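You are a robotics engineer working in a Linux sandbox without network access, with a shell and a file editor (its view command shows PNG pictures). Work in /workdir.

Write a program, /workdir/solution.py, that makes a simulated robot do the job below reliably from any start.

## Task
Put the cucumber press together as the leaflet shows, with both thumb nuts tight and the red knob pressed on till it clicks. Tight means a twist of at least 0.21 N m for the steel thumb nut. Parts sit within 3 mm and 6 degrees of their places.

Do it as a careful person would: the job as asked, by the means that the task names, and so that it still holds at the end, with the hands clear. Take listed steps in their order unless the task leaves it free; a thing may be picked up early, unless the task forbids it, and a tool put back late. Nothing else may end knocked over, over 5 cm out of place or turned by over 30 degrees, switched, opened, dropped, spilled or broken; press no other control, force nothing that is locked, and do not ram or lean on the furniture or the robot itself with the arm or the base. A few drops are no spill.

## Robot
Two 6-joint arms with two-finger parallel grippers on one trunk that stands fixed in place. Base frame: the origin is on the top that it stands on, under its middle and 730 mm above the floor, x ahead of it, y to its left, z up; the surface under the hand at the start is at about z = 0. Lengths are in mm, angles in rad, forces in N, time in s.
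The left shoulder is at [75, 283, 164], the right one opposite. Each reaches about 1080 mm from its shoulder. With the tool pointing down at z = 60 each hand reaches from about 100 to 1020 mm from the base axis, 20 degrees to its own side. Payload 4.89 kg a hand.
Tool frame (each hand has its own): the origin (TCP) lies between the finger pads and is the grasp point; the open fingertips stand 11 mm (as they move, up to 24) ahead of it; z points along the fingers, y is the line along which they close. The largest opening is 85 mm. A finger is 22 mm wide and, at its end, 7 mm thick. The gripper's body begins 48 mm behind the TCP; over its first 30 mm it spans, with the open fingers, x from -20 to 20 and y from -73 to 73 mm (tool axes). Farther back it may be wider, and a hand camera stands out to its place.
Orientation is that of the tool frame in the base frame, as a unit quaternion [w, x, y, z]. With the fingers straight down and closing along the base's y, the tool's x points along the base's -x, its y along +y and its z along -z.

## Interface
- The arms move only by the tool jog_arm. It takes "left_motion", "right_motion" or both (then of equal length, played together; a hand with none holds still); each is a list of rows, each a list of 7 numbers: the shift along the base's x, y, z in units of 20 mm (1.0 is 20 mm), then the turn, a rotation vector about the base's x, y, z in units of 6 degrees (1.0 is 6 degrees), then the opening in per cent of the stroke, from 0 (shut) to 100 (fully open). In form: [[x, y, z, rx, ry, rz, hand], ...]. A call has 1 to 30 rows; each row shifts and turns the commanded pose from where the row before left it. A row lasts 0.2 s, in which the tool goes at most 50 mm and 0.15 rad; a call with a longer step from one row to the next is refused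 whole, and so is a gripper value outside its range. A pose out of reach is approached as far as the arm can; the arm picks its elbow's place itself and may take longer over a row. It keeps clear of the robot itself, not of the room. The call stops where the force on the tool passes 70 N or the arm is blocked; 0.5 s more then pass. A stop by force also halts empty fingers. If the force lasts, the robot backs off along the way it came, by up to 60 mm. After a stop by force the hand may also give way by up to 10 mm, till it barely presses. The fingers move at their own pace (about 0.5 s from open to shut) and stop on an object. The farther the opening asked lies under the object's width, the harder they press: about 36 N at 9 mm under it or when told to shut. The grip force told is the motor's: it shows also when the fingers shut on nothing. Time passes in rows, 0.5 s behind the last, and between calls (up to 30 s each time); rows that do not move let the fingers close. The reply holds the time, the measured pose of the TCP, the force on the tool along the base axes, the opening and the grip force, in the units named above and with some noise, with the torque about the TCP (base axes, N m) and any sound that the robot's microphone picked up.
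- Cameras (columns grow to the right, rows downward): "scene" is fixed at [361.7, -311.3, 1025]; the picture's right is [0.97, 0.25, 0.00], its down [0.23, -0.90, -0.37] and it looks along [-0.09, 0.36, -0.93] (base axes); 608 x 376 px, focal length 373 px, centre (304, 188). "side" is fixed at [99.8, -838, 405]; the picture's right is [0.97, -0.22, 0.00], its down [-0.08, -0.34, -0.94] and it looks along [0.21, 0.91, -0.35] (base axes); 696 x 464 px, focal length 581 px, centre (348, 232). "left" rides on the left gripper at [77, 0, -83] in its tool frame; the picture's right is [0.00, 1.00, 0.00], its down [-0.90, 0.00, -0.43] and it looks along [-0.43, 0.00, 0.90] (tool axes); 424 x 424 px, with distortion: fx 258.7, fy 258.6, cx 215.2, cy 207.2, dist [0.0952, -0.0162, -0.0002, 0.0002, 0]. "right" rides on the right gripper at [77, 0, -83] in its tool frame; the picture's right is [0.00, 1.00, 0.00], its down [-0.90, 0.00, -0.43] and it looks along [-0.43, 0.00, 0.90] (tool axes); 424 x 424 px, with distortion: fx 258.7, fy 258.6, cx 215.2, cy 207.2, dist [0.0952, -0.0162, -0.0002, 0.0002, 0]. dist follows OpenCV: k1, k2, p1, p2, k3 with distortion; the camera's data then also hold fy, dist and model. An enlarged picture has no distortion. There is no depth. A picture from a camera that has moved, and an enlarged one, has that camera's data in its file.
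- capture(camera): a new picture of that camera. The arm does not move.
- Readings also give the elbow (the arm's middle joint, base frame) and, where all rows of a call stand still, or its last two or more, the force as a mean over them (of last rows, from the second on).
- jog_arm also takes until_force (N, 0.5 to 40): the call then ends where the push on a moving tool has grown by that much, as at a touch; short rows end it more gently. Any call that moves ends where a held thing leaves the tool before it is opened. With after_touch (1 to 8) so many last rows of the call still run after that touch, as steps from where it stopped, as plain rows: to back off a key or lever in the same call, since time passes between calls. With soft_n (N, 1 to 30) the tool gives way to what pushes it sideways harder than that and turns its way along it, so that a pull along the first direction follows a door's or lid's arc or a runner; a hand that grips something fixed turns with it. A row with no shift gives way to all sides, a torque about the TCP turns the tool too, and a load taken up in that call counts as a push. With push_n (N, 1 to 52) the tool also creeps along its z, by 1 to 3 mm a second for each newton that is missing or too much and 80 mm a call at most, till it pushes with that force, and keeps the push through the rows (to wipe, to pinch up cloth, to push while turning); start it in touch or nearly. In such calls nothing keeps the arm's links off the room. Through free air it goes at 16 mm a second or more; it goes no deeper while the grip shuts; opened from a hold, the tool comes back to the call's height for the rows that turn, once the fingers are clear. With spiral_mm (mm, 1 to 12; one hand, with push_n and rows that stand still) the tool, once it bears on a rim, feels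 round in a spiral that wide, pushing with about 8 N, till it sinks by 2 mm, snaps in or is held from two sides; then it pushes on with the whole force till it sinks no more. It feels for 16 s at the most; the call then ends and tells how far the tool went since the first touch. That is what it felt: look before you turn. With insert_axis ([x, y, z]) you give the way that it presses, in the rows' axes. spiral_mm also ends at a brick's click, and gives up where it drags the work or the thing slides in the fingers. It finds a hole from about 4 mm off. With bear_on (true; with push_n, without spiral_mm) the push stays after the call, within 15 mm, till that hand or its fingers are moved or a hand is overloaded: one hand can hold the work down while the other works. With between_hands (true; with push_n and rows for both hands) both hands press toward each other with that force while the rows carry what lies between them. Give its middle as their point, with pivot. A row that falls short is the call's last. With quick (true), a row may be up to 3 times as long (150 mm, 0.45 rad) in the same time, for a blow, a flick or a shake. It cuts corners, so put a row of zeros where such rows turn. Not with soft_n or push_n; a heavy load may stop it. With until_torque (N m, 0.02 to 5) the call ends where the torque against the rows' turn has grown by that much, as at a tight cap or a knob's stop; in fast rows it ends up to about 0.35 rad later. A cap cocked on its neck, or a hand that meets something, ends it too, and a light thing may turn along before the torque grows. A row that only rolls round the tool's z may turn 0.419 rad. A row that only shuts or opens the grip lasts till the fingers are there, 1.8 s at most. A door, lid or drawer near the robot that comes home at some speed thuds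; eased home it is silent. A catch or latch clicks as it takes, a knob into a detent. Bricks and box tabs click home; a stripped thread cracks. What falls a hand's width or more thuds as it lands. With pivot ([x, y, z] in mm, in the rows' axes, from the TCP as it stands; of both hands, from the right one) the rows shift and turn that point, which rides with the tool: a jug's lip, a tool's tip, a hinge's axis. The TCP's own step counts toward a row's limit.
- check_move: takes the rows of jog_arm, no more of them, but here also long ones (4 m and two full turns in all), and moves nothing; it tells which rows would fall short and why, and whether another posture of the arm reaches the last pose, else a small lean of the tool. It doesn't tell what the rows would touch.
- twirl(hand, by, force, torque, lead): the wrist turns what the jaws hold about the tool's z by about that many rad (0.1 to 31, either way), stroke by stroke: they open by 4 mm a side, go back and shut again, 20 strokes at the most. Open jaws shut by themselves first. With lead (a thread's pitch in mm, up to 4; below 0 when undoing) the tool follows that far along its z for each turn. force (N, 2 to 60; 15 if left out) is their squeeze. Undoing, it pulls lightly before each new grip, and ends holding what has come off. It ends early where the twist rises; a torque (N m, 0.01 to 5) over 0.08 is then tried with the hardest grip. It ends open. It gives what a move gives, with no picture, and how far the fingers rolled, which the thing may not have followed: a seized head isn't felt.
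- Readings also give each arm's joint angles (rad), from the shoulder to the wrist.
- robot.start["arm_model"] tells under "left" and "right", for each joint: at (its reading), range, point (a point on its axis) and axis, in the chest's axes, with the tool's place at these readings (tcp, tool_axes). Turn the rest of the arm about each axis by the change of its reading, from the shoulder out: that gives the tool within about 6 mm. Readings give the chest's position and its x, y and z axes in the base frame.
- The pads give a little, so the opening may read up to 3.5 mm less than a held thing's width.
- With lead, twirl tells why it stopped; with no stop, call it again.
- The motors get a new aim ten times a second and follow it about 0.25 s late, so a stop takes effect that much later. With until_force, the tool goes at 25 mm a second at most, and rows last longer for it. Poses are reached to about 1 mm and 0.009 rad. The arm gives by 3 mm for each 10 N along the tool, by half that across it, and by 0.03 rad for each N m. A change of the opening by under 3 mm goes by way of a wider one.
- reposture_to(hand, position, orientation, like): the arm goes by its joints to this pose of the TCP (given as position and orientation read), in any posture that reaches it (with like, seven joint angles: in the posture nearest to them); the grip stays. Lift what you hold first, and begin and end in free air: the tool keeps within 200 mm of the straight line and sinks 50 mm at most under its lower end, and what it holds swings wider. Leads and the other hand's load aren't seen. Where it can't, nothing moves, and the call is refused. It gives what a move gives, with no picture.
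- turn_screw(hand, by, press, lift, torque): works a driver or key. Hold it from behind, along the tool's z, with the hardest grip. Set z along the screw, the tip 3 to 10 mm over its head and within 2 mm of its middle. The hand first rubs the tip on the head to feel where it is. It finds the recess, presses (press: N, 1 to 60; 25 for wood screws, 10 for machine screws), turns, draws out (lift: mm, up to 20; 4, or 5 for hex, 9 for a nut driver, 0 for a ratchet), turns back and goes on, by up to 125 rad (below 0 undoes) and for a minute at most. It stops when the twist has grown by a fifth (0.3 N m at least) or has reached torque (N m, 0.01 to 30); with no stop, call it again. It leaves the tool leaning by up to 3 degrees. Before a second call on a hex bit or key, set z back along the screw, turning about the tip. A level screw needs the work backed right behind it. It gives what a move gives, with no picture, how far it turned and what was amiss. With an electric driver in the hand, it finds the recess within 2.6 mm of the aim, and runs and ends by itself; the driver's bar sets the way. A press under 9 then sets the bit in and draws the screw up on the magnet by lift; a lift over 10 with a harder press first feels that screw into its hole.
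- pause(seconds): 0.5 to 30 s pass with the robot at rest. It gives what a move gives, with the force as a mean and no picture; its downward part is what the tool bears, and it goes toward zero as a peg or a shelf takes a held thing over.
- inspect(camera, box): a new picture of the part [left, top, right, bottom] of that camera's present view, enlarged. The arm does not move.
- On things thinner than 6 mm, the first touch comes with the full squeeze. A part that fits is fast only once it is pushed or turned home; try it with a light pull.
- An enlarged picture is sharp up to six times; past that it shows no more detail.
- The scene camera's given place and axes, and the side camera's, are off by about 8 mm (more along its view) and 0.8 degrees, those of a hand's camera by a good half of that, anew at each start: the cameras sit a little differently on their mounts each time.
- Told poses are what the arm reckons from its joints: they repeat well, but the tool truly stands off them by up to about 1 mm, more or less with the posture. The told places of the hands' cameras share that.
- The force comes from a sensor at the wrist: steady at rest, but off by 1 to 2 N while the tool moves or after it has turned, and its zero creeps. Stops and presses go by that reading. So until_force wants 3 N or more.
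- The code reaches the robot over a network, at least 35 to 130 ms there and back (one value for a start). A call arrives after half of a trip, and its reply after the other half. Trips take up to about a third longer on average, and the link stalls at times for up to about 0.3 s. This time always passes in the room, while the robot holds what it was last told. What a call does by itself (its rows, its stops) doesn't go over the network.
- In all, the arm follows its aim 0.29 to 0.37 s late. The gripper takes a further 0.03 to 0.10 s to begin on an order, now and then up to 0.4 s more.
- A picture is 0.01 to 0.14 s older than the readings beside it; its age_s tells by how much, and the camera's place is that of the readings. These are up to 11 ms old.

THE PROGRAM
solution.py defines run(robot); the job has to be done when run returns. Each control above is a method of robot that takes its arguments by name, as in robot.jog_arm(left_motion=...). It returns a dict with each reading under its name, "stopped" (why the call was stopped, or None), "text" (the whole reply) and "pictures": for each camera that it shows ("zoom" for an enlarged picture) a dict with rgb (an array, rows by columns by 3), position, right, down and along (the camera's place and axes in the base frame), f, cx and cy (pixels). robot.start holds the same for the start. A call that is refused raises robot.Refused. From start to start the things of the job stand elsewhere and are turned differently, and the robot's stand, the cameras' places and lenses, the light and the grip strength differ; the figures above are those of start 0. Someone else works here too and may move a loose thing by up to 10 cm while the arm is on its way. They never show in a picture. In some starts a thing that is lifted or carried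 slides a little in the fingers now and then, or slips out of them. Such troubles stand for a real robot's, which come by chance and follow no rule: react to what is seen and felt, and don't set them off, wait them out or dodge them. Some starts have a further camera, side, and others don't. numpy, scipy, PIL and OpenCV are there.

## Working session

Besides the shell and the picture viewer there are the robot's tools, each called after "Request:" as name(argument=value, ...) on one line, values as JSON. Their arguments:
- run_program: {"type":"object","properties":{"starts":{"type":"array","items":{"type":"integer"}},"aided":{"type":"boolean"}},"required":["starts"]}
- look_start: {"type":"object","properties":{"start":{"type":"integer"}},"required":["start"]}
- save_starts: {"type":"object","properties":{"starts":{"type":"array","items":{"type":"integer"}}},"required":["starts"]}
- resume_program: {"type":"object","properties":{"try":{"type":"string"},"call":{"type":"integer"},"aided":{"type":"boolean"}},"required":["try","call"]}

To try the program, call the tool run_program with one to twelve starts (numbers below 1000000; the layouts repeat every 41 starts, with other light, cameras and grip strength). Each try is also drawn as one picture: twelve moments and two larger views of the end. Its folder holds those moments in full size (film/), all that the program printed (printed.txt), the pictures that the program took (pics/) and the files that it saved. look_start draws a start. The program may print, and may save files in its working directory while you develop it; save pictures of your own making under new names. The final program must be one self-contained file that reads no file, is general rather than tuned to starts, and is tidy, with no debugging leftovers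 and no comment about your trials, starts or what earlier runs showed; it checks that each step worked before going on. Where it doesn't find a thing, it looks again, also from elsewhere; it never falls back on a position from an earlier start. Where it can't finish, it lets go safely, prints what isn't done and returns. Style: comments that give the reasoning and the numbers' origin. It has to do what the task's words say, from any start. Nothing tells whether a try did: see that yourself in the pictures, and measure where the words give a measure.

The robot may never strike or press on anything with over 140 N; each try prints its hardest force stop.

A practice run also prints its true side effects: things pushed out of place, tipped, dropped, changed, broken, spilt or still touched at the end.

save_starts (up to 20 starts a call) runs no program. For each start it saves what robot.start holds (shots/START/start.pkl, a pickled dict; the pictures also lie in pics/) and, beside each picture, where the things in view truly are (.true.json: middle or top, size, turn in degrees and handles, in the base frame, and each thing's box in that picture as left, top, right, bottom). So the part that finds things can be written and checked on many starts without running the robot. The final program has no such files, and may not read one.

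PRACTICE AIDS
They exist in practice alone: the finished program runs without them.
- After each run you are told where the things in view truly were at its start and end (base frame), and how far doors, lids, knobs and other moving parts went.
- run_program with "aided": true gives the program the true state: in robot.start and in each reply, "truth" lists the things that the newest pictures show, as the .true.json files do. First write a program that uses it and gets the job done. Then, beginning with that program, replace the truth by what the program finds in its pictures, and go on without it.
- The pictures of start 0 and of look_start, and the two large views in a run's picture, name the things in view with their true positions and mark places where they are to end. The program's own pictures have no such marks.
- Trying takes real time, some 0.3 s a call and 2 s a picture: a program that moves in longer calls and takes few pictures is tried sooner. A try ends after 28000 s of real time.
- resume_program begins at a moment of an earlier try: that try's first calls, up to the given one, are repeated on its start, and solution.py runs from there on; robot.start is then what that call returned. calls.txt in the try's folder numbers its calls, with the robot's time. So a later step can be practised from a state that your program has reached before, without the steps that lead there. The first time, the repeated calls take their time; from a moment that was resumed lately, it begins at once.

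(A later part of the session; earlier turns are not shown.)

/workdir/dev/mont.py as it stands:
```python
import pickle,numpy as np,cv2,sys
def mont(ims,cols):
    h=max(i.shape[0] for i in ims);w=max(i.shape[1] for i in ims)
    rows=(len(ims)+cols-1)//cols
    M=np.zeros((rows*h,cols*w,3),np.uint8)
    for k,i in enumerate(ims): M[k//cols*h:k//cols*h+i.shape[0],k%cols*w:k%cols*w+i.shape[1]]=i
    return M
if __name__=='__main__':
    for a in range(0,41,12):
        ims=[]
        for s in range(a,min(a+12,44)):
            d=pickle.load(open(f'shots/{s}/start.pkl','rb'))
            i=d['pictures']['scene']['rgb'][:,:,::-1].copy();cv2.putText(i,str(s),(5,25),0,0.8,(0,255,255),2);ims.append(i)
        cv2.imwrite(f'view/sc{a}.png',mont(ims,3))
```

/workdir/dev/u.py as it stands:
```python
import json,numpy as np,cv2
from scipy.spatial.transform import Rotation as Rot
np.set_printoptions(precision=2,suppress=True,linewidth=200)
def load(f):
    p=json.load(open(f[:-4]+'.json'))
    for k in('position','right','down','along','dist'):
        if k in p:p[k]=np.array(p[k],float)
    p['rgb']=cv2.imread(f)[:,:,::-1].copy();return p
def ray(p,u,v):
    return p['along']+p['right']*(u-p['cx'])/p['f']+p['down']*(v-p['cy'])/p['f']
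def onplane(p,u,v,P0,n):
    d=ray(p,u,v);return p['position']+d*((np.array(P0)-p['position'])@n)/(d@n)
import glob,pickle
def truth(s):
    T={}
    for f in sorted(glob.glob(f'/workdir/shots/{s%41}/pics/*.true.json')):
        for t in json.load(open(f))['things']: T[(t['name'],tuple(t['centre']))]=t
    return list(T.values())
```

```bash
cd /workdir; for s in 0 4 6 8 9 12 16 19; do echo "== $s $(tail -1 runs/011_start$s/log.txt)"; grep -v '\[\]$' runs/011_start$s/log.txt | grep -v real | cut -c1-330; done; grep -E "^(5|6|7) " runs/011_start0/log.txt
```

```text
== 0 real 1797997955.9054413 1797998064.8694665
5 travel [-90. 200. 400.] 9.7 [-10.4, 171.1, 400.9] [0.006, 0.595, 0.803, 0.008] F [-0.1, -0.3, -2.2] M [-0.01, -0.04, 0.0] w 85.1 0.0 STOP ['the left forearm leant on something, up to 318 N', 'hardest press of base, trunk or arm so far: 295 N', 'stops so far: 1', 'stopped in row 13 (left hand): the arm was blocked (forearm on s
6 travel [ 280.06 -177.    410.  ] 12.9 [280.4, -176.5, 408.8] [-0.001, 0.708, 0.706, 0.0] F [1.5, -3.8, -1.0] M [0.61, 0.16, -0.01] w 85.1 0.1  ['the left forearm leant on something, up to 57 N', 'hardest press of base, trunk or arm so far: 295 N', 'stops so far: 1']
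10 travel [ 330.06 -373.    410.  ] 18.4 [330.9, -371.9, 408.9] [0.0, -0.706, 0.708, -0.001] F [-1.1, 4.4, 1.8] M [-0.67, -0.1, -0.01] w 85.1 0.2  ['the left forearm leant on something, up to 17 N', 'hardest press of base, trunk or arm so far: 295 N', 'stops so far: 1']
14 travel [132.39 -42.09 330.  ] 21.2 [132.8, -40.9, 328.8] [0.001, 0.976, -0.22, 0.0] F [-1.4, 5.6, 1.9] M [-0.84, -0.15, 0.02] w 85.1 0.0  ['the left forearm leant on something, up to 19 N', 'hardest press of base, trunk or arm so far: 295 N', 'stops so far: 1']
18 travel [255.65 -19.76 240.  ] 24.9 [256.8, -18.3, 239.2] [-0.001, -0.387, 0.922, -0.003] F [-0.4, 2.4, 1.2] M [-0.36, -0.04, 0.02] w 85.1 0.0  ['the left forearm leant on something, up to 20 N', 'hardest press of base, trunk or arm so far: 295 N', 'stops so far: 1']
22 travel [ 236.93 -143.62  240.  ] 28.6 [238.0, -142.0, 239.6] [-0.001, 0.526, 0.85, 0.001] F [0.8, -2.7, -1.1] M [0.41, 0.11, 0.0] w 85.1 0.0  ['the left forearm leant on something, up to 17 N', 'hardest press of base, trunk or arm so far: 295 N', 'stops so far: 1']
26 travel [379.11  49.87 230.  ] 33.9 [381.4, 52.3, 228.5] [0.001, 0.813, -0.583, 0.0] F [-1.8, 4.5, 1.9] M [-0.68, -0.21, 0.01] w 85.1 0.0  ['the left forearm leant on something, up to 21 N', 'hardest press of base, trunk or arm so far: 295 N', 'stops so far: 1']
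29 travel [ 423.95 -163.66  230.  ] 36.8 [426.3, -162.6, 228.2] [0.0, -0.299, 0.954, 0.002] F [-1.0, 1.8, 0.4] M [-0.28, -0.11, -0.01] w 85.1 0.1  ['the left forearm leant on something, up to 17 N', 'hardest press of base, trunk or arm so far: 295 N', 'stops so far: 1']
32 travel [ 160.37 -144.66  230.  ] 39.0 [162.8, -143.3, 227.8] [0.001, -0.57, 0.822, -0.001] F [-1.2, 3.1, 1.1] M [-0.46, -0.13, -0.01] w 85.1 0.0  ['the left forearm leant on something, up to 13 N', 'hardest press of base, trunk or arm so far: 295 N', 'stops so far: 1']
35 travel [ 257.7  -194.05  230.  ] 40.4 [259.7, -193.0, 228.1] [-0.004, -0.411, 0.911, -0.001] F [-0.7, 2.3, 0.7] M [-0.37, -0.07, -0.02] w 85.1 0.1  ['the left forearm leant on something, up to 23 N', 'hardest press of base, trunk or arm so far: 295 N', 'stops so far: 1']
38 travel [ 319.36 -325.69  230.  ] 42.0 [321.2, -324.1, 228.2] [-0.001, -0.171, 0.985, 0.001] F [-0.5, 1.0, 0.5] M [-0.16, -0.04, 0.0] w 85.1 0.1  ['the left forearm leant on something, up to 23 N', 'hardest press of base, trunk or arm so far: 295 N', 'stops so far: 1']
41 travel [ -90. -200.  400.] 45.2 [-88.0, -198.8, 397.6] [-0.003, 0.715, -0.699, 0.004] F [-1.2, 3.6, 1.7] M [-0.55, -0.11, -0.01] w 85.1 0.1  ['the left forearm leant on something, up to 18 N', 'hardest press of base, trunk or arm so far: 295 N', 'stops so far: 1']
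42 travel [280.06 177.   410.  ] 50.2 [280.1, 177.5, 409.4] [-0.009, -0.707, 0.707, 0.008] F [0.4, 1.3, 2.9] M [-0.15, 0.06, -0.02] w 85.1 0.0  ['the left forearm leant on something, up to 11 N', 'hardest press of base, trunk or arm so far: 295 N', 'stops so far: 1']
46 travel [330.06 373.   410.  ] 55.7 [330.5, 372.0, 408.9] [0.006, 0.707, 0.707, 0.007] F [-0.1, -0.5, -3.6] M [0.02, -0.02, 0.01] w 85.1 0.0  ['hardest press of base, trunk or arm so far: 295 N', 'stops so far: 1']
50 travel [236.93  -6.38 330.  ] 60.6 [236.7, -7.5, 329.7] [-0.005, -0.522, 0.853, 0.008] F [0.5, 1.0, 2.2] M [-0.12, 0.06, -0.01] w 85.1 0.0  ['hardest press of base, trunk or arm so far: 295 N', 'stops so far: 1']
54 travel [ 255.65 -130.24  240.  ] 64.4 [254.4, -131.3, 239.9] [0.004, 0.391, 0.92, 0.012] F [-0.7, 0.2, -1.8] M [-0.06, -0.13, -0.01] w 85.1 0.1  ['hardest press of base, trunk or arm so far: 295 N', 'stops so far: 1']
58 travel [ 132.39 -107.91  240.  ] 68.1 [131.3, -108.6, 239.8] [0.011, 0.976, 0.217, 0.003] F [-0.7, -1.5, -4.7] M [0.13, -0.11, -0.02] w 85.1 0.1  ['hardest press of base, trunk or arm so far: 295 N', 'stops so far: 1']
62 travel [301.97   7.59 230.  ] 71.4 [300.4, 7.2, 229.9] [0.006, 0.499, 0.867, 0.007] F [-0.6, -0.6, -2.1] M [0.07, -0.11, -0.02] w 85.1 0.0  ['hardest press of base, trunk or arm so far: 295 N', 'stops so far: 1']
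65 travel [148.13  56.16 230.  ] 73.0 [146.6, 55.6, 229.7] [0.008, 0.618, 0.786, 0.007] F [0.1, -0.6, -3.4] M [0.03, 0.0, 0.01] w 85.1 0.0  ['hardest press of base, trunk or arm so far: 295 N', 'stops so far: 1']
68 travel [284.1  248.14 230.  ] 75.1 [282.7, 247.8, 229.9] [0.004, 0.323, 0.946, 0.008] F [0.1, 0.0, -2.2] M [-0.03, -0.01, -0.01] w 85.1 0.1  ['hardest press of base, trunk or arm so far: 295 N', 'stops so far: 1']
71 travel [321.77 355.61 230.  ] 76.5 [320.0, 354.7, 230.1] [0.0, 0.122, 0.993, 0.009] F [1.3, -0.2, -0.3] M [0.03, 0.17, 0.02] w 85.1 0.1  ['hardest press of base, trunk or arm so far: 295 N', 'stops so far: 1']
== 4 real 1797997909.8983579 1797998027.9932036
5 travel [-90. 200. 400.] 10.8 [103.4, 151.7, 399.7] [0.0, 0.478, 0.878, 0.006] F [2.5, 1.2, 0.6] M [-0.24, 0.31, -0.02] w 85.3 0.1 STOP ['the left forearm leant on something, up to 181 N', 'hardest press of base, trunk or arm so far: 137 N', 'stops so far: 1', 'stopped in row 10 (left hand): the arm was blocked (forearm on some
6 travel [ 280.06 -177.    410.  ] 13.9 [280.4, -177.3, 409.1] [0.003, 0.708, 0.706, 0.0] F [0.4, -2.9, 5.4] M [0.42, -0.04, -0.11] w 85.3 0.1  ['hardest press of base, trunk or arm so far: 137 N', 'stops so far: 1']
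10 travel [ 330.06 -373.    410.  ] 19.3 [331.1, -372.6, 409.2] [-0.002, -0.707, 0.708, -0.001] F [-0.3, 2.7, -5.4] M [-0.36, 0.04, 0.12] w 85.3 0.0  ['hardest press of base, trunk or arm so far: 137 N', 'stops so far: 1']
14 travel [ 201.39 -128.09  330.  ] 22.1 [202.0, -127.9, 329.5] [0.001, 0.975, -0.221, -0.001] F [0.4, 3.3, -6.9] M [-0.46, 0.17, 0.18] w 85.3 0.1  ['hardest press of base, trunk or arm so far: 137 N', 'stops so far: 1']
18 travel [ 324.65 -105.76  240.  ] 25.7 [325.5, -105.2, 239.4] [-0.003, -0.389, 0.921, -0.001] F [-0.1, 0.8, -2.6] M [-0.12, 0.03, 0.07] w 85.3 0.1  ['hardest press of base, trunk or arm so far: 137 N', 'stops so far: 1']
22 travel [ 305.93 -229.62  240.  ] 29.3 [307.3, -228.8, 239.7] [-0.002, 0.525, 0.851, 0.002] F [-0.1, -1.8, 4.3] M [0.24, -0.08, -0.09] w 85.3 0.1  ['hardest press of base, trunk or arm so far: 137 N', 'stops so far: 1']
26 travel [222.93  35.5  230.  ] 33.5 [223.5, 36.5, 229.7] [0.001, -0.574, 0.819, -0.003] F [0.0, 1.1, -3.8] M [-0.15, 0.06, 0.09] w 85.3 0.2  ['hardest press of base, trunk or arm so far: 137 N', 'stops so far: 1']
29 travel [382.2   24.34 230.  ] 35.1 [383.6, 24.9, 229.8] [0.0, -0.451, 0.893, 0.0] F [-0.2, 1.3, -3.2] M [-0.19, 0.01, 0.08] w 85.3 0.1  ['hardest press of base, trunk or arm so far: 137 N', 'stops so far: 1']
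32 travel [ 401.11 -206.13  230.  ] 37.3 [401.5, -204.4, 229.4] [0.0, 0.812, -0.584, -0.001] F [-0.4, 2.7, -6.3] M [-0.36, 0.04, 0.15] w 85.3 0.0  ['hardest press of base, trunk or arm so far: 137 N', 'stops so far: 1']
35 travel [ 285.19 -255.6   230.  ] 40.2 [285.9, -253.6, 229.0] [0.001, -0.306, 0.952, -0.003] F [1.0, 1.1, -2.2] M [-0.16, 0.18, 0.05] w 85.3 0.0  ['hardest press of base, trunk or arm so far: 137 N', 'stops so far: 1']
38 travel [ 473.86 -395.44  230.  ] 42.4 [474.5, -394.0, 229.9] [-0.002, -0.028, 1.0, -0.001] F [-0.3, -0.2, -0.8] M [0.02, -0.04, 0.01] w 85.3 0.1  ['hardest press of base, trunk or arm so far: 137 N', 'stops so far: 1']
41 travel [ 346.   -502.29  230.  ] 44.0 [346.4, -499.6, 229.1] [0.003, 0.14, 0.99, 0.0] F [1.2, -1.0, 1.0] M [0.15, 0.15, -0.03] w 85.3 0.0  ['hardest press of base, trunk or arm so far: 137 N', 'stops so far: 1']
44 travel [ -90. -200.  400.] 48.4 [-90.1, -198.4, 399.2] [-0.001, 0.715, -0.7, 0.001] F [0.8, 2.4, -5.5] M [-0.33, 0.21, 0.11] w 85.3 0.1  ['hardest press of base, trunk or arm so far: 137 N', 'stops so far: 1']
45 travel [280.06 177.   410.  ] 52.8 [280.0, 176.5, 409.5] [0.008, 0.708, -0.706, -0.002] F [-3.4, -1.6, -1.0] M [0.27, -0.39, 0.03] w 85.3 0.1  ['hardest press of base, trunk or arm so far: 137 N', 'stops so far: 1']
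49 travel [330.06 373.   410.  ] 58.2 [331.1, 372.2, 409.5] [0.002, 0.707, 0.707, 0.004] F [3.5, 2.1, 0.7] M [-0.37, 0.37, -0.03] w 85.3 0.0  ['hardest press of base, trunk or arm so far: 137 N', 'stops so far: 1']
53 travel [305.93 -92.38 330.  ] 63.2 [306.6, -94.0, 329.5] [-0.006, -0.523, 0.852, 0.003] F [-2.4, -1.2, -0.4] M [0.22, -0.24, 0.03] w 85.3 0.0  ['hardest press of base, trunk or arm so far: 137 N', 'stops so far: 1']
57 travel [ 324.65 -216.24  240.  ] 66.8 [324.9, -217.4, 239.8] [-0.003, 0.389, 0.921, 0.007] F [2.1, 0.9, 0.4] M [-0.17, 0.24, -0.01] w 85.3 0.1  ['hardest press of base, trunk or arm so far: 137 N', 'stops so far: 1']
61 travel [ 201.39 -193.91  240.  ] 70.5 [201.1, -195.2, 239.7] [0.003, 0.976, 0.219, 0.005] F [4.9, 2.3, 1.3] M [-0.42, 0.55, -0.05] w 85.3 0.1  ['hardest press of base, trunk or arm so far: 137 N', 'stops so far: 1']
65 travel [141.25  43.73 230.  ] 73.3 [141.4, 43.2, 229.0] [0.001, 0.627, 0.779, 0.006] F [3.4, 1.0, 0.6] M [-0.21, 0.38, -0.04] w 85.3 0.0  ['hardest press of base, trunk or arm so far: 137 N', 'stops so far: 1']
68 travel [377.93  96.04 230.  ] 75.2 [378.8, 95.7, 229.9] [-0.001, 0.387, 0.922, 0.005] F [2.0, 0.7, 0.4] M [-0.15, 0.21, -0.01] w 85.3 0.0  ['hardest press of base, trunk or arm so far: 137 N', 'stops so far: 1']
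71 travel [386.95 189.65 230.  ] 76.6 [386.8, 189.0, 229.9] [0.001, 0.302, 0.953, 0.005] F [1.5, 0.8, 0.4] M [-0.16, 0.16, -0.02] w 85.3 0.2  ['hardest press of base, trunk or arm so far: 137 N', 'stops so far: 1']
== 6 real 1797997956.7337363 1797998068.1394908
5 travel [-90. 200. 400.] 9.5 [67.4, 160.8, 400.6] [0.002, 0.505, 0.863, 0.009] F [-1.4, -1.4, 1.4] M [0.16, -0.2, 0.0] w 85.0 0.0 STOP ['the left forearm leant on something, up to 456 N', 'hardest press of base, trunk or arm so far: 418 N', 'stops so far: 1', 'stopped in row 11 (left hand): the arm was blocked (forearm on somet
6 travel [ 280.06 -177.    410.  ] 12.7 [280.7, -175.8, 408.0] [-0.002, 0.708, 0.706, 0.002] F [3.0, -1.7, 1.9] M [0.23, 0.53, -0.04] w 85.0 0.0  ['the left forearm leant on something, up to 72 N', 'hardest press of base, trunk or arm so far: 418 N', 'stops so far: 1']
10 travel [ 330.06 -373.    410.  ] 18.5 [331.4, -371.5, 408.3] [0.001, -0.707, 0.707, -0.001] F [-2.6, 1.3, -2.2] M [-0.16, -0.48, 0.04] w 85.0 0.1  ['the left forearm leant on something, up to 18 N', 'hardest press of base, trunk or arm so far: 418 N', 'stops so far: 1']
14 travel [170.39 -17.09 330.  ] 21.5 [172.1, -15.9, 328.4] [0.004, 0.975, -0.221, 0.002] F [-3.2, 1.4, -3.1] M [-0.16, -0.61, 0.04] w 85.0 0.1  ['the left forearm leant on something, up to 26 N', 'hardest press of base, trunk or arm so far: 418 N', 'stops so far: 1']
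18 travel [293.65   5.24 240.  ] 25.6 [295.4, 6.3, 238.7] [-0.002, -0.388, 0.922, 0.0] F [-1.4, 0.3, -1.0] M [-0.02, -0.26, 0.02] w 85.0 0.0  ['the left forearm leant on something, up to 26 N', 'hardest press of base, trunk or arm so far: 418 N', 'stops so far: 1']
22 travel [ 274.93 -118.62  240.  ] 29.7 [277.4, -116.7, 238.9] [0.0, 0.524, 0.852, 0.001] F [2.2, -0.3, 1.6] M [0.03, 0.39, -0.03] w 85.0 0.0  ['the left forearm leant on something, up to 18 N', 'hardest press of base, trunk or arm so far: 418 N', 'stops so far: 1']
26 travel [378.11  14.87 230.  ] 35.3 [380.8, 17.8, 227.4] [0.002, 0.812, -0.584, 0.002] F [-3.2, 0.6, -2.1] M [-0.06, -0.58, 0.04] w 85.0 0.1  ['the left forearm leant on something, up to 22 N', 'hardest press of base, trunk or arm so far: 418 N', 'stops so far: 1']
29 travel [ 61.24 -21.   230.  ] 38.0 [63.6, -19.0, 227.8] [0.001, -0.705, 0.71, -0.002] F [-2.4, 1.1, -2.4] M [-0.11, -0.42, 0.03] w 85.0 0.1  ['the left forearm leant on something, up to 16 N', 'hardest press of base, trunk or arm so far: 418 N', 'stops so far: 1']
32 travel [445.05 -84.41 230.  ] 40.8 [447.2, -81.8, 227.5] [-0.001, -0.35, 0.937, 0.0] F [-1.7, 0.7, -0.6] M [-0.09, -0.3, 0.0] w 85.0 0.1  ['the left forearm leant on something, up to 35 N', 'hardest press of base, trunk or arm so far: 418 N', 'stops so far: 1']
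35 travel [ 354.79 -128.9   230.  ] 42.5 [356.6, -125.9, 227.5] [0.002, -0.375, 0.927, 0.001] F [-0.8, 0.6, -0.9] M [-0.07, -0.16, 0.02] w 85.0 0.0  ['the left forearm leant on something, up to 21 N', 'hardest press of base, trunk or arm so far: 418 N', 'stops so far: 1']
38 travel [ 423.11 -231.13  230.  ] 45.3 [425.5, -228.4, 227.6] [0.001, 0.812, -0.584, 0.001] F [-3.0, 1.6, -2.3] M [-0.2, -0.56, 0.04] w 85.0 0.0  ['the left forearm leant on something, up to 27 N', 'hardest press of base, trunk or arm so far: 418 N', 'stops so far: 1']
41 travel [ 307.18 -490.35  230.  ] 49.6 [310.6, -487.5, 227.6] [-0.002, 0.141, 0.99, 0.002] F [1.1, 0.0, 0.2] M [0.02, 0.18, -0.01] w 85.0 0.1  ['the left forearm leant on something, up to 24 N', 'hardest press of base, trunk or arm so far: 418 N', 'stops so far: 1']
44 travel [ -90. -200.  400.] 54.3 [-87.7, -197.1, 397.7] [-0.001, 0.715, -0.699, 0.001] F [-2.1, 1.4, -2.3] M [-0.16, -0.41, 0.02] w 85.0 0.1  ['the left forearm leant on something, up to 21 N', 'hardest press of base, trunk or arm so far: 418 N', 'stops so far: 1']
45 travel [280.06 177.   410.  ] 58.9 [280.3, 178.1, 410.1] [0.009, 0.708, -0.706, -0.006] F [1.2, 1.6, -2.0] M [-0.21, 0.19, -0.02] w 85.0 0.1  ['the left forearm leant on something, up to 20 N', 'hardest press of base, trunk or arm so far: 418 N', 'stops so far: 1']
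49 travel [330.06 373.   410.  ] 64.7 [331.4, 373.3, 410.0] [0.004, 0.705, 0.709, 0.009] F [-0.8, -0.8, 1.4] M [0.07, -0.15, 0.01] w 85.0 0.0  ['hardest press of base, trunk or arm so far: 418 N', 'stops so far: 1']
53 travel [274.93  18.62 330.  ] 70.0 [275.6, 19.4, 329.6] [-0.007, -0.525, 0.851, 0.007] F [0.5, 0.9, -1.1] M [-0.1, 0.08, -0.01] w 85.0 0.1  ['hardest press of base, trunk or arm so far: 418 N', 'stops so far: 1']
57 travel [ 293.65 -105.24  240.  ] 74.0 [292.9, -104.2, 240.1] [0.002, 0.389, 0.921, 0.009] F [-0.2, -0.1, 0.9] M [-0.01, -0.05, 0.0] w 85.0 0.1  ['hardest press of base, trunk or arm so far: 418 N', 'stops so far: 1']
61 travel [170.39 -82.91 240.  ] 78.0 [170.2, -81.4, 240.0] [0.01, 0.976, 0.219, 0.005] F [-0.9, -2.1, 2.1] M [0.27, -0.16, 0.01] w 85.0 0.0  ['hardest press of base, trunk or arm so far: 418 N', 'stops so far: 1']
65 travel [420.1  -30.13 230.  ] 81.8 [419.7, -28.0, 230.4] [-0.001, 0.433, 0.901, 0.007] F [-0.5, -1.4, 0.4] M [0.16, -0.09, 0.0] w 85.0 0.1  ['hardest press of base, trunk or arm so far: 418 N', 'stops so far: 1']
< truncated lines 66-126 >
...8.2, -198.5, 398.7] [-0.001, 0.715, -0.699, 0.0] F [0.5, -0.8, -0.8] M [0.09, -0.05, -0.05] w 85.2 0.0  ['head pan, tilt: [0.599, 1.133]']
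36 travel [280.06 177.   410.  ] 45.9 [281.0, 176.8, 409.1] [0.001, -0.707, 0.708, 0.002] F [-0.3, -1.5, 0.6] M [0.19, -0.04, 0.03] w 85.2 0.1  ['head pan, tilt: [0.599, 1.133]']
40 travel [330.06 373.   410.  ] 51.4 [331.3, 372.8, 409.1] [0.0, 0.707, 0.707, -0.001] F [-0.3, 1.5, -0.3] M [-0.21, -0.08, -0.04] w 85.2 0.1  ['head pan, tilt: [0.599, 1.133]']
44 travel [381.93  71.62 330.  ] 56.3 [383.2, 70.8, 329.1] [-0.001, -0.525, 0.851, 0.001] F [0.3, -1.1, 0.6] M [0.15, 0.06, 0.02] w 85.2 0.0  ['head pan, tilt: [0.599, 1.133]']
48 travel [400.65 -52.24 240.  ] 60.0 [401.4, -52.5, 239.5] [-0.002, 0.388, 0.922, 0.001] F [0.1, 1.0, -0.3] M [-0.15, 0.0, -0.02] w 85.2 0.0  ['head pan, tilt: [0.599, 1.133]']
52 travel [277.39 -29.91 240.  ] 63.8 [277.5, -30.4, 239.3] [0.001, 0.976, 0.219, 0.003] F [-0.1, 2.0, -1.0] M [-0.3, -0.04, -0.05] w 85.2 0.1  ['head pan, tilt: [0.599, 1.133]']
56 travel [-18.37  59.76 230.  ] 66.1 [-3.8, 55.6, 229.9] [0.002, 0.791, 0.612, 0.0] F [-0.3, 1.6, -0.8] M [-0.24, -0.05, -0.04] w 85.2 0.0  ["left hand out of reach, approached as far as the arm can: row 7 (row 7: the arm would meet the robot's body; short by 15.0 mm and 0.052 rad)", 'head pan, tilt: [0.599, 1.133]']
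59 travel [459.27 170.15 230.  ] 69.2 [460.0, 169.3, 230.9] [-0.003, 0.28, 0.96, 0.0] F [-0.3, 0.6, -0.3] M [-0.08, -0.09, -0.03] w 85.2 0.1  ['head pan, tilt: [0.599, 1.133]']
62 travel [377.64 203.65 230.  ] 70.4 [378.5, 202.7, 230.1] [0.001, 0.296, 0.955, 0.0] F [0.3, 0.6, -0.4] M [-0.07, 0.03, -0.03] w 85.2 0.0  ['head pan, tilt: [0.599, 1.133]']
65 travel [269.93 250.66 230.  ] 71.9 [270.4, 249.9, 230.2] [0.0, 0.334, 0.943, 0.001] F [0.2, 0.8, 0.1] M [-0.11, 0.04, 0.01] w 85.2 0.1  ['head pan, tilt: [0.599, 1.133]']
68 travel [394.83 442.06 230.  ] 74.0 [394.9, 441.9, 229.8] [0.001, -0.03, 1.0, -0.002] F [0.2, 0.1, 0.0] M [-0.02, 0.01, 0.0] w 85.2 0.0  ['head pan, tilt: [0.599, 1.133]']
71 travel [396.01 547.28 230.  ] 75.5 [396.1, 546.3, 230.2] [0.0, -0.178, 0.984, 0.0] F [0.3, -0.6, 0.4] M [0.09, 0.03, 0.0] w 85.2 0.1  ['head pan, tilt: [0.599, 1.133]']
== 16 real 1797997956.1231987 1797998061.0980537
5 travel [-90. 200. 400.] 9.9 [-11.3, 170.8, 400.2] [0.005, 0.598, 0.802, 0.005] F [-2.4, 0.5, -4.4] M [-0.08, -0.31, 0.01] w 85.1 0.0 STOP ['the left forearm leant on something, up to 160 N', 'hardest press of base, trunk or arm so far: 159 N', 'stops so far: 1', 'stopped in row 13 (left hand): the arm was blocked (forearm on s
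6 travel [ 280.06 -177.    410.  ] 13.1 [280.6, -176.1, 408.7] [0.002, 0.705, 0.709, 0.001] F [-1.9, 0.6, 0.7] M [-0.13, -0.23, 0.07] w 85.1 0.2  ['the left forearm leant on something, up to 80 N', 'hardest press of base, trunk or arm so far: 159 N', 'stops so far: 1']
10 travel [ 330.06 -373.    410.  ] 18.5 [330.9, -371.9, 408.9] [0.0, 0.708, -0.706, -0.001] F [1.7, -1.1, -0.3] M [0.2, 0.2, -0.05] w 85.1 0.1  ['the left forearm leant on something, up to 11 N', 'hardest press of base, trunk or arm so far: 159 N', 'stops so far: 1']
14 travel [183.39  62.91 330.  ] 21.6 [184.2, 63.8, 328.9] [0.001, 0.976, -0.218, 0.003] F [2.0, -2.3, -0.3] M [0.41, 0.21, -0.05] w 85.1 0.1  ['the left forearm leant on something, up to 13 N', 'hardest press of base, trunk or arm so far: 159 N', 'stops so far: 1']
18 travel [306.65  85.24 240.  ] 25.3 [308.2, 86.3, 239.2] [0.0, -0.389, 0.921, -0.001] F [0.4, -1.6, -0.5] M [0.26, 0.01, -0.03] w 85.1 0.0  ['the left forearm leant on something, up to 11 N', 'hardest press of base, trunk or arm so far: 159 N', 'stops so far: 1']
22 travel [287.93 -38.62 240.  ] 29.0 [290.1, -36.6, 239.3] [0.0, 0.523, 0.852, 0.002] F [-1.1, 0.8, 0.5] M [-0.13, -0.11, 0.05] w 85.1 0.0  ['the left forearm leant on something, up to 10 N', 'hardest press of base, trunk or arm so far: 159 N', 'stops so far: 1']
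26 travel [294.08 -48.87 230.  ] 33.0 [295.8, -46.3, 229.7] [0.0, -0.484, 0.875, -0.001] F [0.7, -1.6, 0.2] M [0.26, 0.05, -0.05] w 85.1 0.0  ['the left forearm leant on something, up to 10 N', 'hardest press of base, trunk or arm so far: 159 N', 'stops so far: 1']
29 travel [ 403.53 -138.16  230.  ] 34.8 [405.6, -135.8, 229.8] [0.002, -0.337, 0.941, 0.001] F [0.4, -0.6, -0.2] M [0.13, 0.04, -0.03] w 85.1 0.1  ['the left forearm leant on something, up to 36 N', 'hardest press of base, trunk or arm so far: 159 N', 'stops so far: 1']
32 travel [ 250.07 -220.21  230.  ] 36.5 [252.1, -217.2, 229.7] [0.002, -0.394, 0.919, 0.001] F [0.7, -1.3, 0.1] M [0.22, 0.08, -0.02] w 85.1 0.1  ['the left forearm leant on something, up to 38 N', 'hardest press of base, trunk or arm so far: 159 N', 'stops so far: 1']
35 travel [ 359.35 -275.53  230.  ] 37.9 [361.6, -273.2, 229.7] [-0.002, -0.222, 0.975, 0.0] F [0.7, -0.4, 0.0] M [0.07, 0.05, -0.01] w 85.1 0.1  ['the left forearm leant on something, up to 49 N', 'hardest press of base, trunk or arm so far: 159 N', 'stops so far: 1']
38 travel [ 270.23 -272.18  230.  ] 39.1 [272.2, -269.5, 229.6] [0.002, -0.301, 0.954, -0.002] F [0.4, -0.6, 0.1] M [0.14, 0.03, -0.03] w 85.1 0.1  ['the left forearm leant on something, up to 36 N', 'hardest press of base, trunk or arm so far: 159 N', 'stops so far: 1']
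41 travel [ -90. -200.  400.] 41.9 [-88.2, -197.9, 399.2] [-0.001, 0.717, -0.697, 0.001] F [2.2, -1.7, -1.4] M [0.32, 0.25, -0.07] w 85.1 0.0  ['the left forearm leant on something, up to 39 N', 'hardest press of base, trunk or arm so far: 159 N', 'stops so far: 1']
42 travel [280.06 177.   410.  ] 46.9 [280.4, 177.3, 410.6] [0.006, 0.708, -0.706, -0.006] F [2.2, -0.6, 5.4] M [0.1, 0.23, 0.0] w 85.1 0.2  ['the left forearm leant on something, up to 27 N', 'hardest press of base, trunk or arm so far: 159 N', 'stops so far: 1']
46 travel [330.06 373.   410.  ] 52.3 [330.9, 372.4, 410.5] [0.004, 0.705, 0.709, 0.003] F [-2.8, 0.6, -5.1] M [-0.1, -0.37, 0.04] w 85.1 0.0  ['hardest press of base, trunk or arm so far: 159 N', 'stops so far: 1']
50 travel [287.93  98.62 330.  ] 57.2 [289.0, 98.5, 331.0] [-0.003, -0.523, 0.852, 0.008] F [2.3, -0.3, 4.0] M [0.06, 0.29, 0.01] w 85.1 0.1  ['hardest press of base, trunk or arm so far: 159 N', 'stops so far: 1']
54 travel [306.65 -25.24 240.  ] 60.9 [307.6, -24.8, 241.5] [0.003, 0.387, 0.922, 0.007] F [-1.9, 0.4, -2.9] M [-0.05, -0.25, 0.01] w 85.1 0.0  ['hardest press of base, trunk or arm so far: 159 N', 'stops so far: 1']
58 travel [183.39  -2.91 240.  ] 64.6 [184.1, -2.7, 241.1] [0.007, 0.976, 0.219, 0.003] F [-3.9, 0.8, -7.2] M [-0.13, -0.47, 0.04] w 85.1 0.2  ['hardest press of base, trunk or arm so far: 159 N', 'stops so far: 1']
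62 travel [388.11 -21.87 230.  ] 66.6 [388.8, -21.0, 231.3] [0.003, 0.813, 0.583, 0.001] F [-3.9, 0.4, -6.1] M [-0.1, -0.48, 0.01] w 85.1 0.0  ['hardest press of base, trunk or arm so far: 159 N', 'stops so far: 1']
65 travel [331.77 110.11 230.  ] 69.0 [332.6, 110.1, 230.9] [0.004, 0.415, 0.91, 0.007] F [-1.9, 0.3, -3.1] M [-0.03, -0.24, 0.0] w 85.1 0.0  ['hardest press of base, trunk or arm so far: 159 N', 'stops so far: 1']
68 travel [428.4  256.82 230.  ] 70.7 [429.6, 257.3, 230.9] [0.001, 0.207, 0.978, 0.003] F [-0.8, 0.1, -1.4] M [0.0, -0.12, 0.02] w 85.1 0.0  ['hardest press of base, trunk or arm so far: 159 N', 'stops so far: 1']
71 travel [377.11 285.13 230.  ] 73.7 [377.8, 285.6, 230.9] [0.007, 0.812, 0.584, 0.001] F [-2.9, 0.6, -6.1] M [-0.1, -0.36, 0.02] w 85.1 0.0  ['hardest press of base, trunk or arm so far: 159 N', 'stops so far: 1']
== 19 real 1797997910.253884 1797998027.8787076
1 move [561.2   4.4 400. ] 1.1 [560.9, 4.1, 400.0] [0.0, 0.0, 1.0, 0.0] F [-0.3, 0.3, -0.5] M [-0.05, -0.01, -0.03] w 85.2 0.0  ['head pan, tilt: [-0.225, 1.145]']
2 move [ 622.9 -458.   400. ] 2.2 [622.4, -458.3, 399.9] [0.0, 0.0, 1.0, 0.0] F [-0.1, 0.3, -0.2] M [-0.03, -0.01, -0.01] w 85.2 0.0  ['head pan, tilt: [-0.225, 1.145]']
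3 travel [380. 330. 400.] 4.8 [379.4, 329.6, 399.9] [0.001, 0.0, 1.0, -0.002] F [-0.2, -0.2, 0.7] M [0.06, -0.03, 0.0] w 85.2 0.0  ['head pan, tilt: [-0.225, 1.145]']
4 travel [ 380. -330.  400.] 6.9 [379.4, -330.3, 399.6] [0.002, 0.0, 1.0, -0.001] F [0.6, 0.2, -0.2] M [0.0, 0.09, 0.01] w 85.2 0.1  ['head pan, tilt: [-0.225, 1.145]']
5 travel [-90. 200. 400.] 9.4 [108.9, 165.6, 399.1] [0.0, 0.469, 0.883, 0.006] F [-1.2, 1.6, 1.8] M [-0.32, -0.27, -0.05] w 85.2 0.1 STOP ['the left forearm leant on something, up to 159 N', 'head pan, tilt: [-0.225, 1.145]', 'hardest press of base, trunk or arm so far: 122 N', 'stops so far: 1', 'stopped in row 10 (left hand): 
6 travel [ 280.06 -177.    410.  ] 13.0 [280.0, -176.5, 409.0] [0.002, 0.706, 0.708, 0.0] F [0.3, 0.7, 0.4] M [-0.07, -0.03, -0.11] w 85.2 0.0  ['the left forearm leant on something, up to 72 N', 'head pan, tilt: [-0.225, 1.145]', 'hardest press of base, trunk or arm so far: 122 N', 'stops so far: 1']
10 travel [ 330.06 -373.    410.  ] 18.6 [330.8, -372.4, 408.8] [0.001, -0.706, 0.708, 0.001] F [-0.3, -0.4, 0.1] M [0.04, 0.04, 0.12] w 85.2 0.0  ['the left forearm leant on something, up to 13 N', 'head pan, tilt: [-0.225, 1.145]', 'hardest press of base, trunk or arm so far: 122 N', 'stops so far: 1']
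14 travel [104.39 -40.09 330.  ] 21.6 [104.9, -40.2, 329.2] [0.001, 0.975, -0.221, 0.002] F [0.6, -1.8, -0.7] M [0.24, 0.16, 0.17] w 85.2 0.1  ['the left forearm leant on something, up to 20 N', 'head pan, tilt: [-0.225, 1.145]', 'hardest press of base, trunk or arm so far: 122 N', 'stops so far: 1']
18 travel [227.65 -17.76 240.  ] 25.3 [228.4, -17.2, 240.2] [0.0, -0.387, 0.922, 0.001] F [0.1, -0.9, -0.1] M [0.11, 0.06, 0.07] w 85.2 0.1  ['the left forearm leant on something, up to 14 N', 'head pan, tilt: [-0.225, 1.145]', 'hardest press of base, trunk or arm so far: 122 N', 'stops so far: 1']
22 travel [ 208.93 -141.62  240.  ] 29.0 [210.0, -140.5, 239.8] [0.001, 0.525, 0.851, 0.0] F [0.3, 0.8, 0.1] M [-0.1, 0.0, -0.08] w 85.2 0.1  ['the left forearm leant on something, up to 12 N', 'head pan, tilt: [-0.225, 1.145]', 'hardest press of base, trunk or arm so far: 122 N', 'stops so far: 1']
26 travel [ 392.94 -105.09  230.  ] 32.7 [393.5, -104.5, 230.3] [-0.001, -0.368, 0.93, 0.003] F [-0.4, -0.6, -0.6] M [0.07, -0.04, 0.06] w 85.2 0.0  ['the left forearm leant on something, up to 21 N', 'head pan, tilt: [-0.225, 1.145]', 'hardest press of base, trunk or arm so far: 122 N', 'stops so far: 1']
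29 travel [ 206.06 -180.24  230.  ] 34.6 [206.3, -179.4, 229.8] [0.0, -0.486, 0.874, 0.001] F [0.0, -1.3, -0.5] M [0.17, 0.06, 0.08] w 85.2 0.1  ['the left forearm leant on something, up to 11 N', 'head pan, tilt: [-0.225, 1.145]', 'hardest press of base, trunk or arm so far: 122 N', 'stops so far: 1']
32 travel [ 359.4 -223.8  230. ] 36.2 [359.8, -223.1, 229.9] [0.0, -0.285, 0.959, 0.002] F [-0.1, 0.0, -0.1] M [-0.02, 0.01, 0.04] w 85.2 0.1  ['the left forearm leant on something, up to 21 N', 'head pan, tilt: [-0.225, 1.145]', 'hardest press of base, trunk or arm so far: 122 N', 'stops so far: 1']
35 travel [ 433.05 -360.96  230.  ] 37.9 [433.2, -360.6, 230.5] [-0.003, -0.077, 0.997, 0.001] F [0.1, -0.1, -0.4] M [0.01, 0.03, 0.01] w 85.2 0.1  ['the left forearm leant on something, up to 12 N', 'head pan, tilt: [-0.225, 1.145]', 'hardest press of base, trunk or arm so far: 122 N', 'stops so far: 1']
38 travel [ 316.65 -406.67  230.  ] 39.3 [316.8, -405.3, 229.8] [0.001, -0.023, 1.0, 0.002] F [-0.3, 0.8, -0.2] M [-0.11, -0.01, 0.01] w 85.2 0.0  ['the left forearm leant on something, up to 5 N', 'head pan, tilt: [-0.225, 1.145]', 'hardest press of base, trunk or arm so far: 122 N', 'stops so far: 1']
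41 travel [ 333.35 -530.96  230.  ] 41.0 [332.8, -529.9, 230.4] [-0.002, 0.193, 0.981, 0.001] F [0.1, 0.2, -0.1] M [-0.02, 0.02, -0.03] w 85.2 0.0  ['the left forearm leant on something, up to 14 N', 'head pan, tilt: [-0.225, 1.145]', 'hardest press of base, trunk or arm so far: 122 N', 'stops so far: 1']
44 travel [ -90. -200.  400.] 45.8 [-89.6, -199.5, 400.3] [0.002, 0.716, -0.698, 0.001] F [0.4, -0.6, -0.7] M [0.08, 0.14, 0.12] w 85.2 0.0  ['the left forearm leant on something, up to 7 N', 'head pan, tilt: [-0.225, 1.145]', 'hardest press of base, trunk or arm so far: 122 N', 'stops so far: 1']
45 travel [280.06 177.   410.  ] 50.3 [280.7, 177.4, 410.3] [-0.009, -0.706, 0.708, 0.003] F [0.4, -1.3, -2.5] M [0.31, 0.23, 0.06] w 85.2 0.0  ['head pan, tilt: [-0.225, 1.145]', 'hardest press of base, trunk or arm so far: 122 N', 'stops so far: 1']
49 travel [330.06 373.   410.  ] 55.9 [331.5, 373.0, 410.6] [0.001, 0.707, 0.707, 0.007] F [-1.5, 2.1, 3.1] M [-0.44, -0.35, -0.1] w 85.2 0.0  ['head pan, tilt: [-0.225, 1.145]', 'hardest press of base, trunk or arm so far: 122 N', 'stops so far: 1']
53 travel [208.93  -4.38 330.  ] 60.9 [208.7, -4.8, 330.6] [-0.006, -0.524, 0.852, 0.005] F [0.3, -0.7, -2.0] M [0.19, 0.17, 0.03] w 85.2 0.0  ['head pan, tilt: [-0.225, 1.145]', 'hardest press of base, trunk or arm so far: 122 N', 'stops so far: 1']
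57 travel [ 227.65 -128.24  240.  ] 64.6 [227.5, -128.6, 240.2] [-0.003, 0.388, 0.922, 0.005] F [-0.9, 1.0, 2.3] M [-0.23, -0.23, -0.05] w 85.2 0.0  ['head pan, tilt: [-0.225, 1.145]', 'hardest press of base, trunk or arm so far: 122 N', 'stops so far: 1']
61 travel [ 104.39 -105.91  240.  ] 68.4 [103.8, -105.5, 240.8] [0.006, 0.976, 0.218, 0.006] F [-1.6, 2.4, 3.7] M [-0.5, -0.45, -0.1] w 85.2 0.0  ['head pan, tilt: [-0.225, 1.145]', 'hardest press of base, trunk or arm so far: 122 N', 'stops so far: 1']
65 travel [244.6    9.78 230.  ] 71.8 [244.7, 9.7, 231.0] [0.002, 0.543, 0.84, 0.007] F [-1.1, 0.8, 2.3] M [-0.21, -0.3, -0.08] w 85.2 0.0  ['head pan, tilt: [-0.225, 1.145]', 'hardest press of base, trunk or arm so far: 122 N', 'stops so far: 1']
68 travel [349.8 133.9 230. ] 73.4 [350.0, 133.4, 231.0] [-0.002, 0.38, 0.925, 0.004] F [-0.7, 0.8, 1.4] M [-0.18, -0.19, -0.07] w 85.2 0.0  ['head pan, tilt: [-0.225, 1.145]', 'hardest press of base, trunk or arm so far: 122 N', 'stops so far: 1']
71 travel [349.07 227.29 230.  ] 74.9 [349.5, 226.7, 231.5] [-0.001, 0.291, 0.957, 0.006] F [-0.2, 0.1, 1.2] M [-0.06, -0.1, -0.03] w 85.2 0.0  ['head pan, tilt: [-0.225, 1.145]', 'hardest press of base, trunk or arm so far: 122 N', 'stops so far: 1']
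5 travel [-90. 200. 400.] 9.7 [-10.4, 171.1, 400.9] [0.006, 0.595, 0.803, 0.008] F [-0.1, -0.3, -2.2] M [-0.01, -0.04, 0.0] w 85.1 0.0 STOP ['the left forearm leant on something, up to 318 N', 'hardest press of base, trunk or arm so far: 295 N', 'stops so far: 1', 'stopped in row 13 (left hand): the arm was blocked (forearm on something outside); the commanded pose is now the measured one']
6 travel [ 280.06 -177.    410.  ] 12.9 [280.4, -176.5, 408.8] [-0.001, 0.708, 0.706, 0.0] F [1.5, -3.8, -1.0] M [0.61, 0.16, -0.01] w 85.1 0.1  ['the left forearm leant on something, up to 57 N', 'hardest press of base, trunk or arm so far: 295 N', 'stops so far: 1']
```

View /workdir/runs/011_start6/film.png

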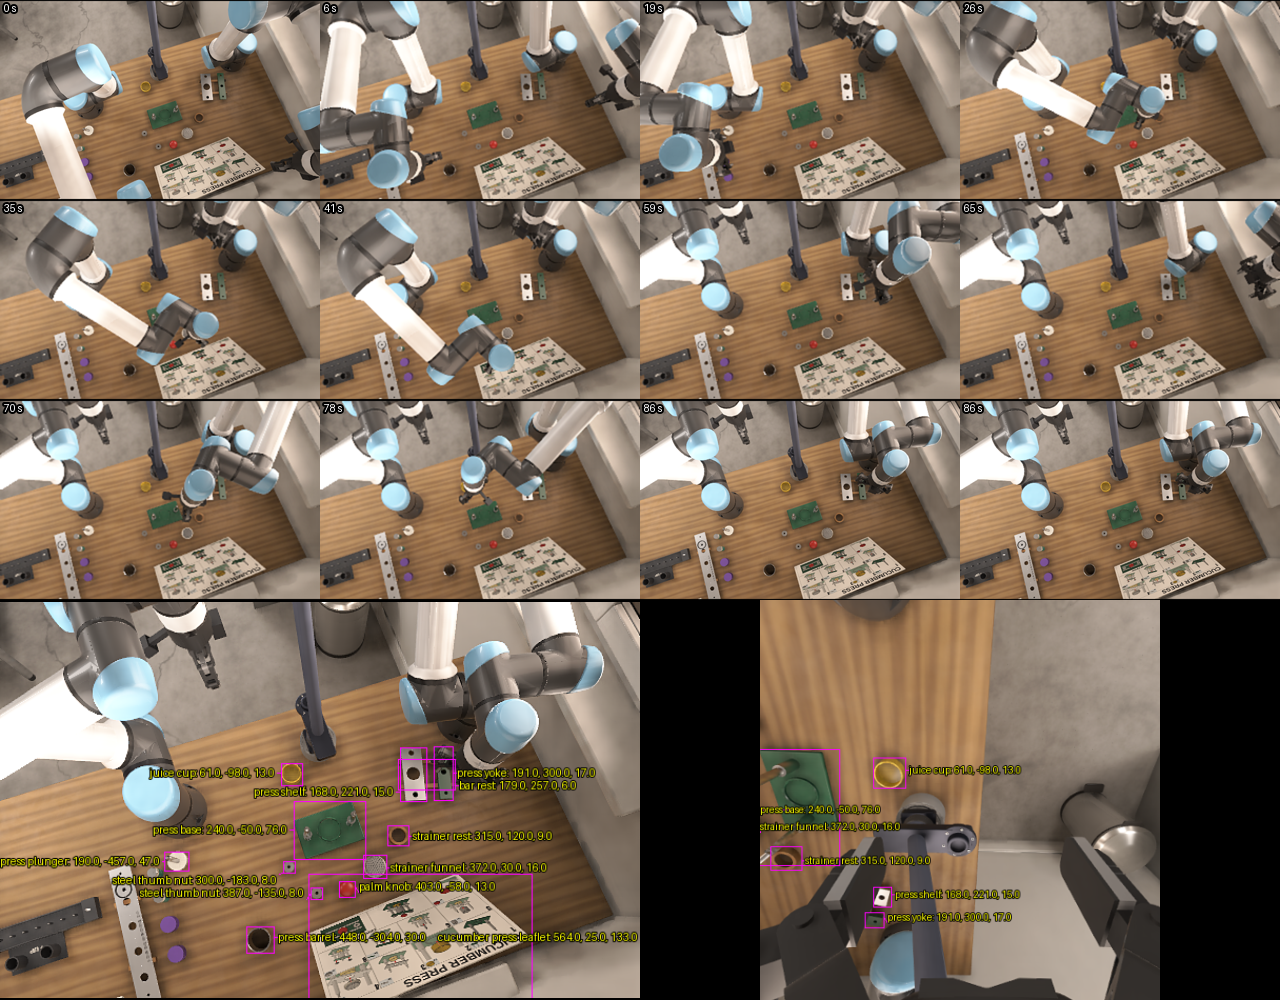

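```bash
cd /workdir
python3 - <<'E'
import sys;sys.path.insert(0,'dev')
from u import *
from mont import mont
o=[]
for s in range(41):
    T=truth(s);r=[t for t in T if t['name']=='strainer rest' and t['yaw']==-90];c=[t for t in T if t['name']=='cell cap']
    off=(np.array(r[0]['centre'][:2])-[365,170]) if r else (np.array([max(t['centre'][0] for t in c),c[0]['centre'][1]])-[465,-465]) if c else np.array([9,9])
    d=pickle.load(open(f'shots/{s}/start.pkl','rb'))
    P=np.array([t['centre'] for t in T if t['name'].split()[-1] in('cup','shelf','funnel','barrel','plunger','yoke','nut','knob')])
    o.append(f"{s}:{off.astype(int).tolist()} max{P.max(0)[:2].astype(int).tolist()} L{np.array(d['left_position']).astype(int).tolist()}".replace(' ',''))
print(' '.join(o))
ims=[cv2.resize(cv2.imread(f),None,fx=1.3,fy=1.3) for f in('shots/0/pics/000_scene.png','shots/8/pics/000_side.png')]
cv2.imwrite('view/a.png',mont(ims,2))
E
```

```text
0:[0,0]max[404,374]L[597,343,285] 1:[0,0]max[440,261]L[529,185,314] 2:[0,-50]max[500,309]L[623,345,277] 3:[0,0]max[482,349]L[572,356,319] 4:[0,-100]max[426,234]L[559,-50,316] 5:[0,0]max[461,346]L[486,280,339] 6:[9,9]max[448,300]L[589,289,330] 7:[0,-50]max[442,325]L[534,170,296] 8:[0,0]max[480,462]L[644,376,270] 9:[0,0]max[461,318]L[490,272,347] 10:[-50,50]max[443,404]L[482,431,261] 11:[0,-100]max[457,262]L[590,98,286] 12:[9,9]max[394,520]L[343,743,327] 13:[-50,-100]max[403,263]L[523,201,273] 14:[-50,-50]max[432,318]L[509,235,262] 15:[0,0]max[440,374]L[517,215,328] 16:[9,9]max[413,358]L[648,478,316] 17:[0,0]max[449,359]L[617,406,307] 18:[-100,-100]max[342,229]L[474,14,282] 19:[-50,-100]max[357,270]L[561,4,328] 20:[-50,-50]max[440,293]L[535,293,278] 21:[0,-100]max[467,282]L[558,44,332] 22:[-50,50]max[450,422]L[154,668,308] 23:[-50,-100]max[390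,246]L[551,108,270] 24:[0,-100]max[471,260]L[618,182,316] 25:[9,9]max[421,371]L[528,427,253] 26:[-50,-50]max[388,301]L[503,248,295] 27:[0,0]max[443,341]L[494,356,332] 28:[0,100]max[432,462]L[544,460,349] 29:[0,0]max[459,342]L[614,240,257] 30:[0,-100]max[457,262]L[543,240,279] 31:[0,-50]max[440,316]L[573,297,336] 32:[0,-100]max[451,261]L[579,154,334] 33:[0,-100]max[441,244]L[583,151,255] 34:[0,-100]max[449,234]L[552,98,310] 35:[0,0]max[555,377]L[618,430,270] 36:[0,0]max[454,348]L[518,216,357] 37:[0,0]max[422,339]L[607,285,338] 38:[0,-100]max[410,267]L[466,88,349] 39:[0,-100]max[443,279]L[553,92,344] 40:[0,-100]max[465,275]L[521,208,357]
```

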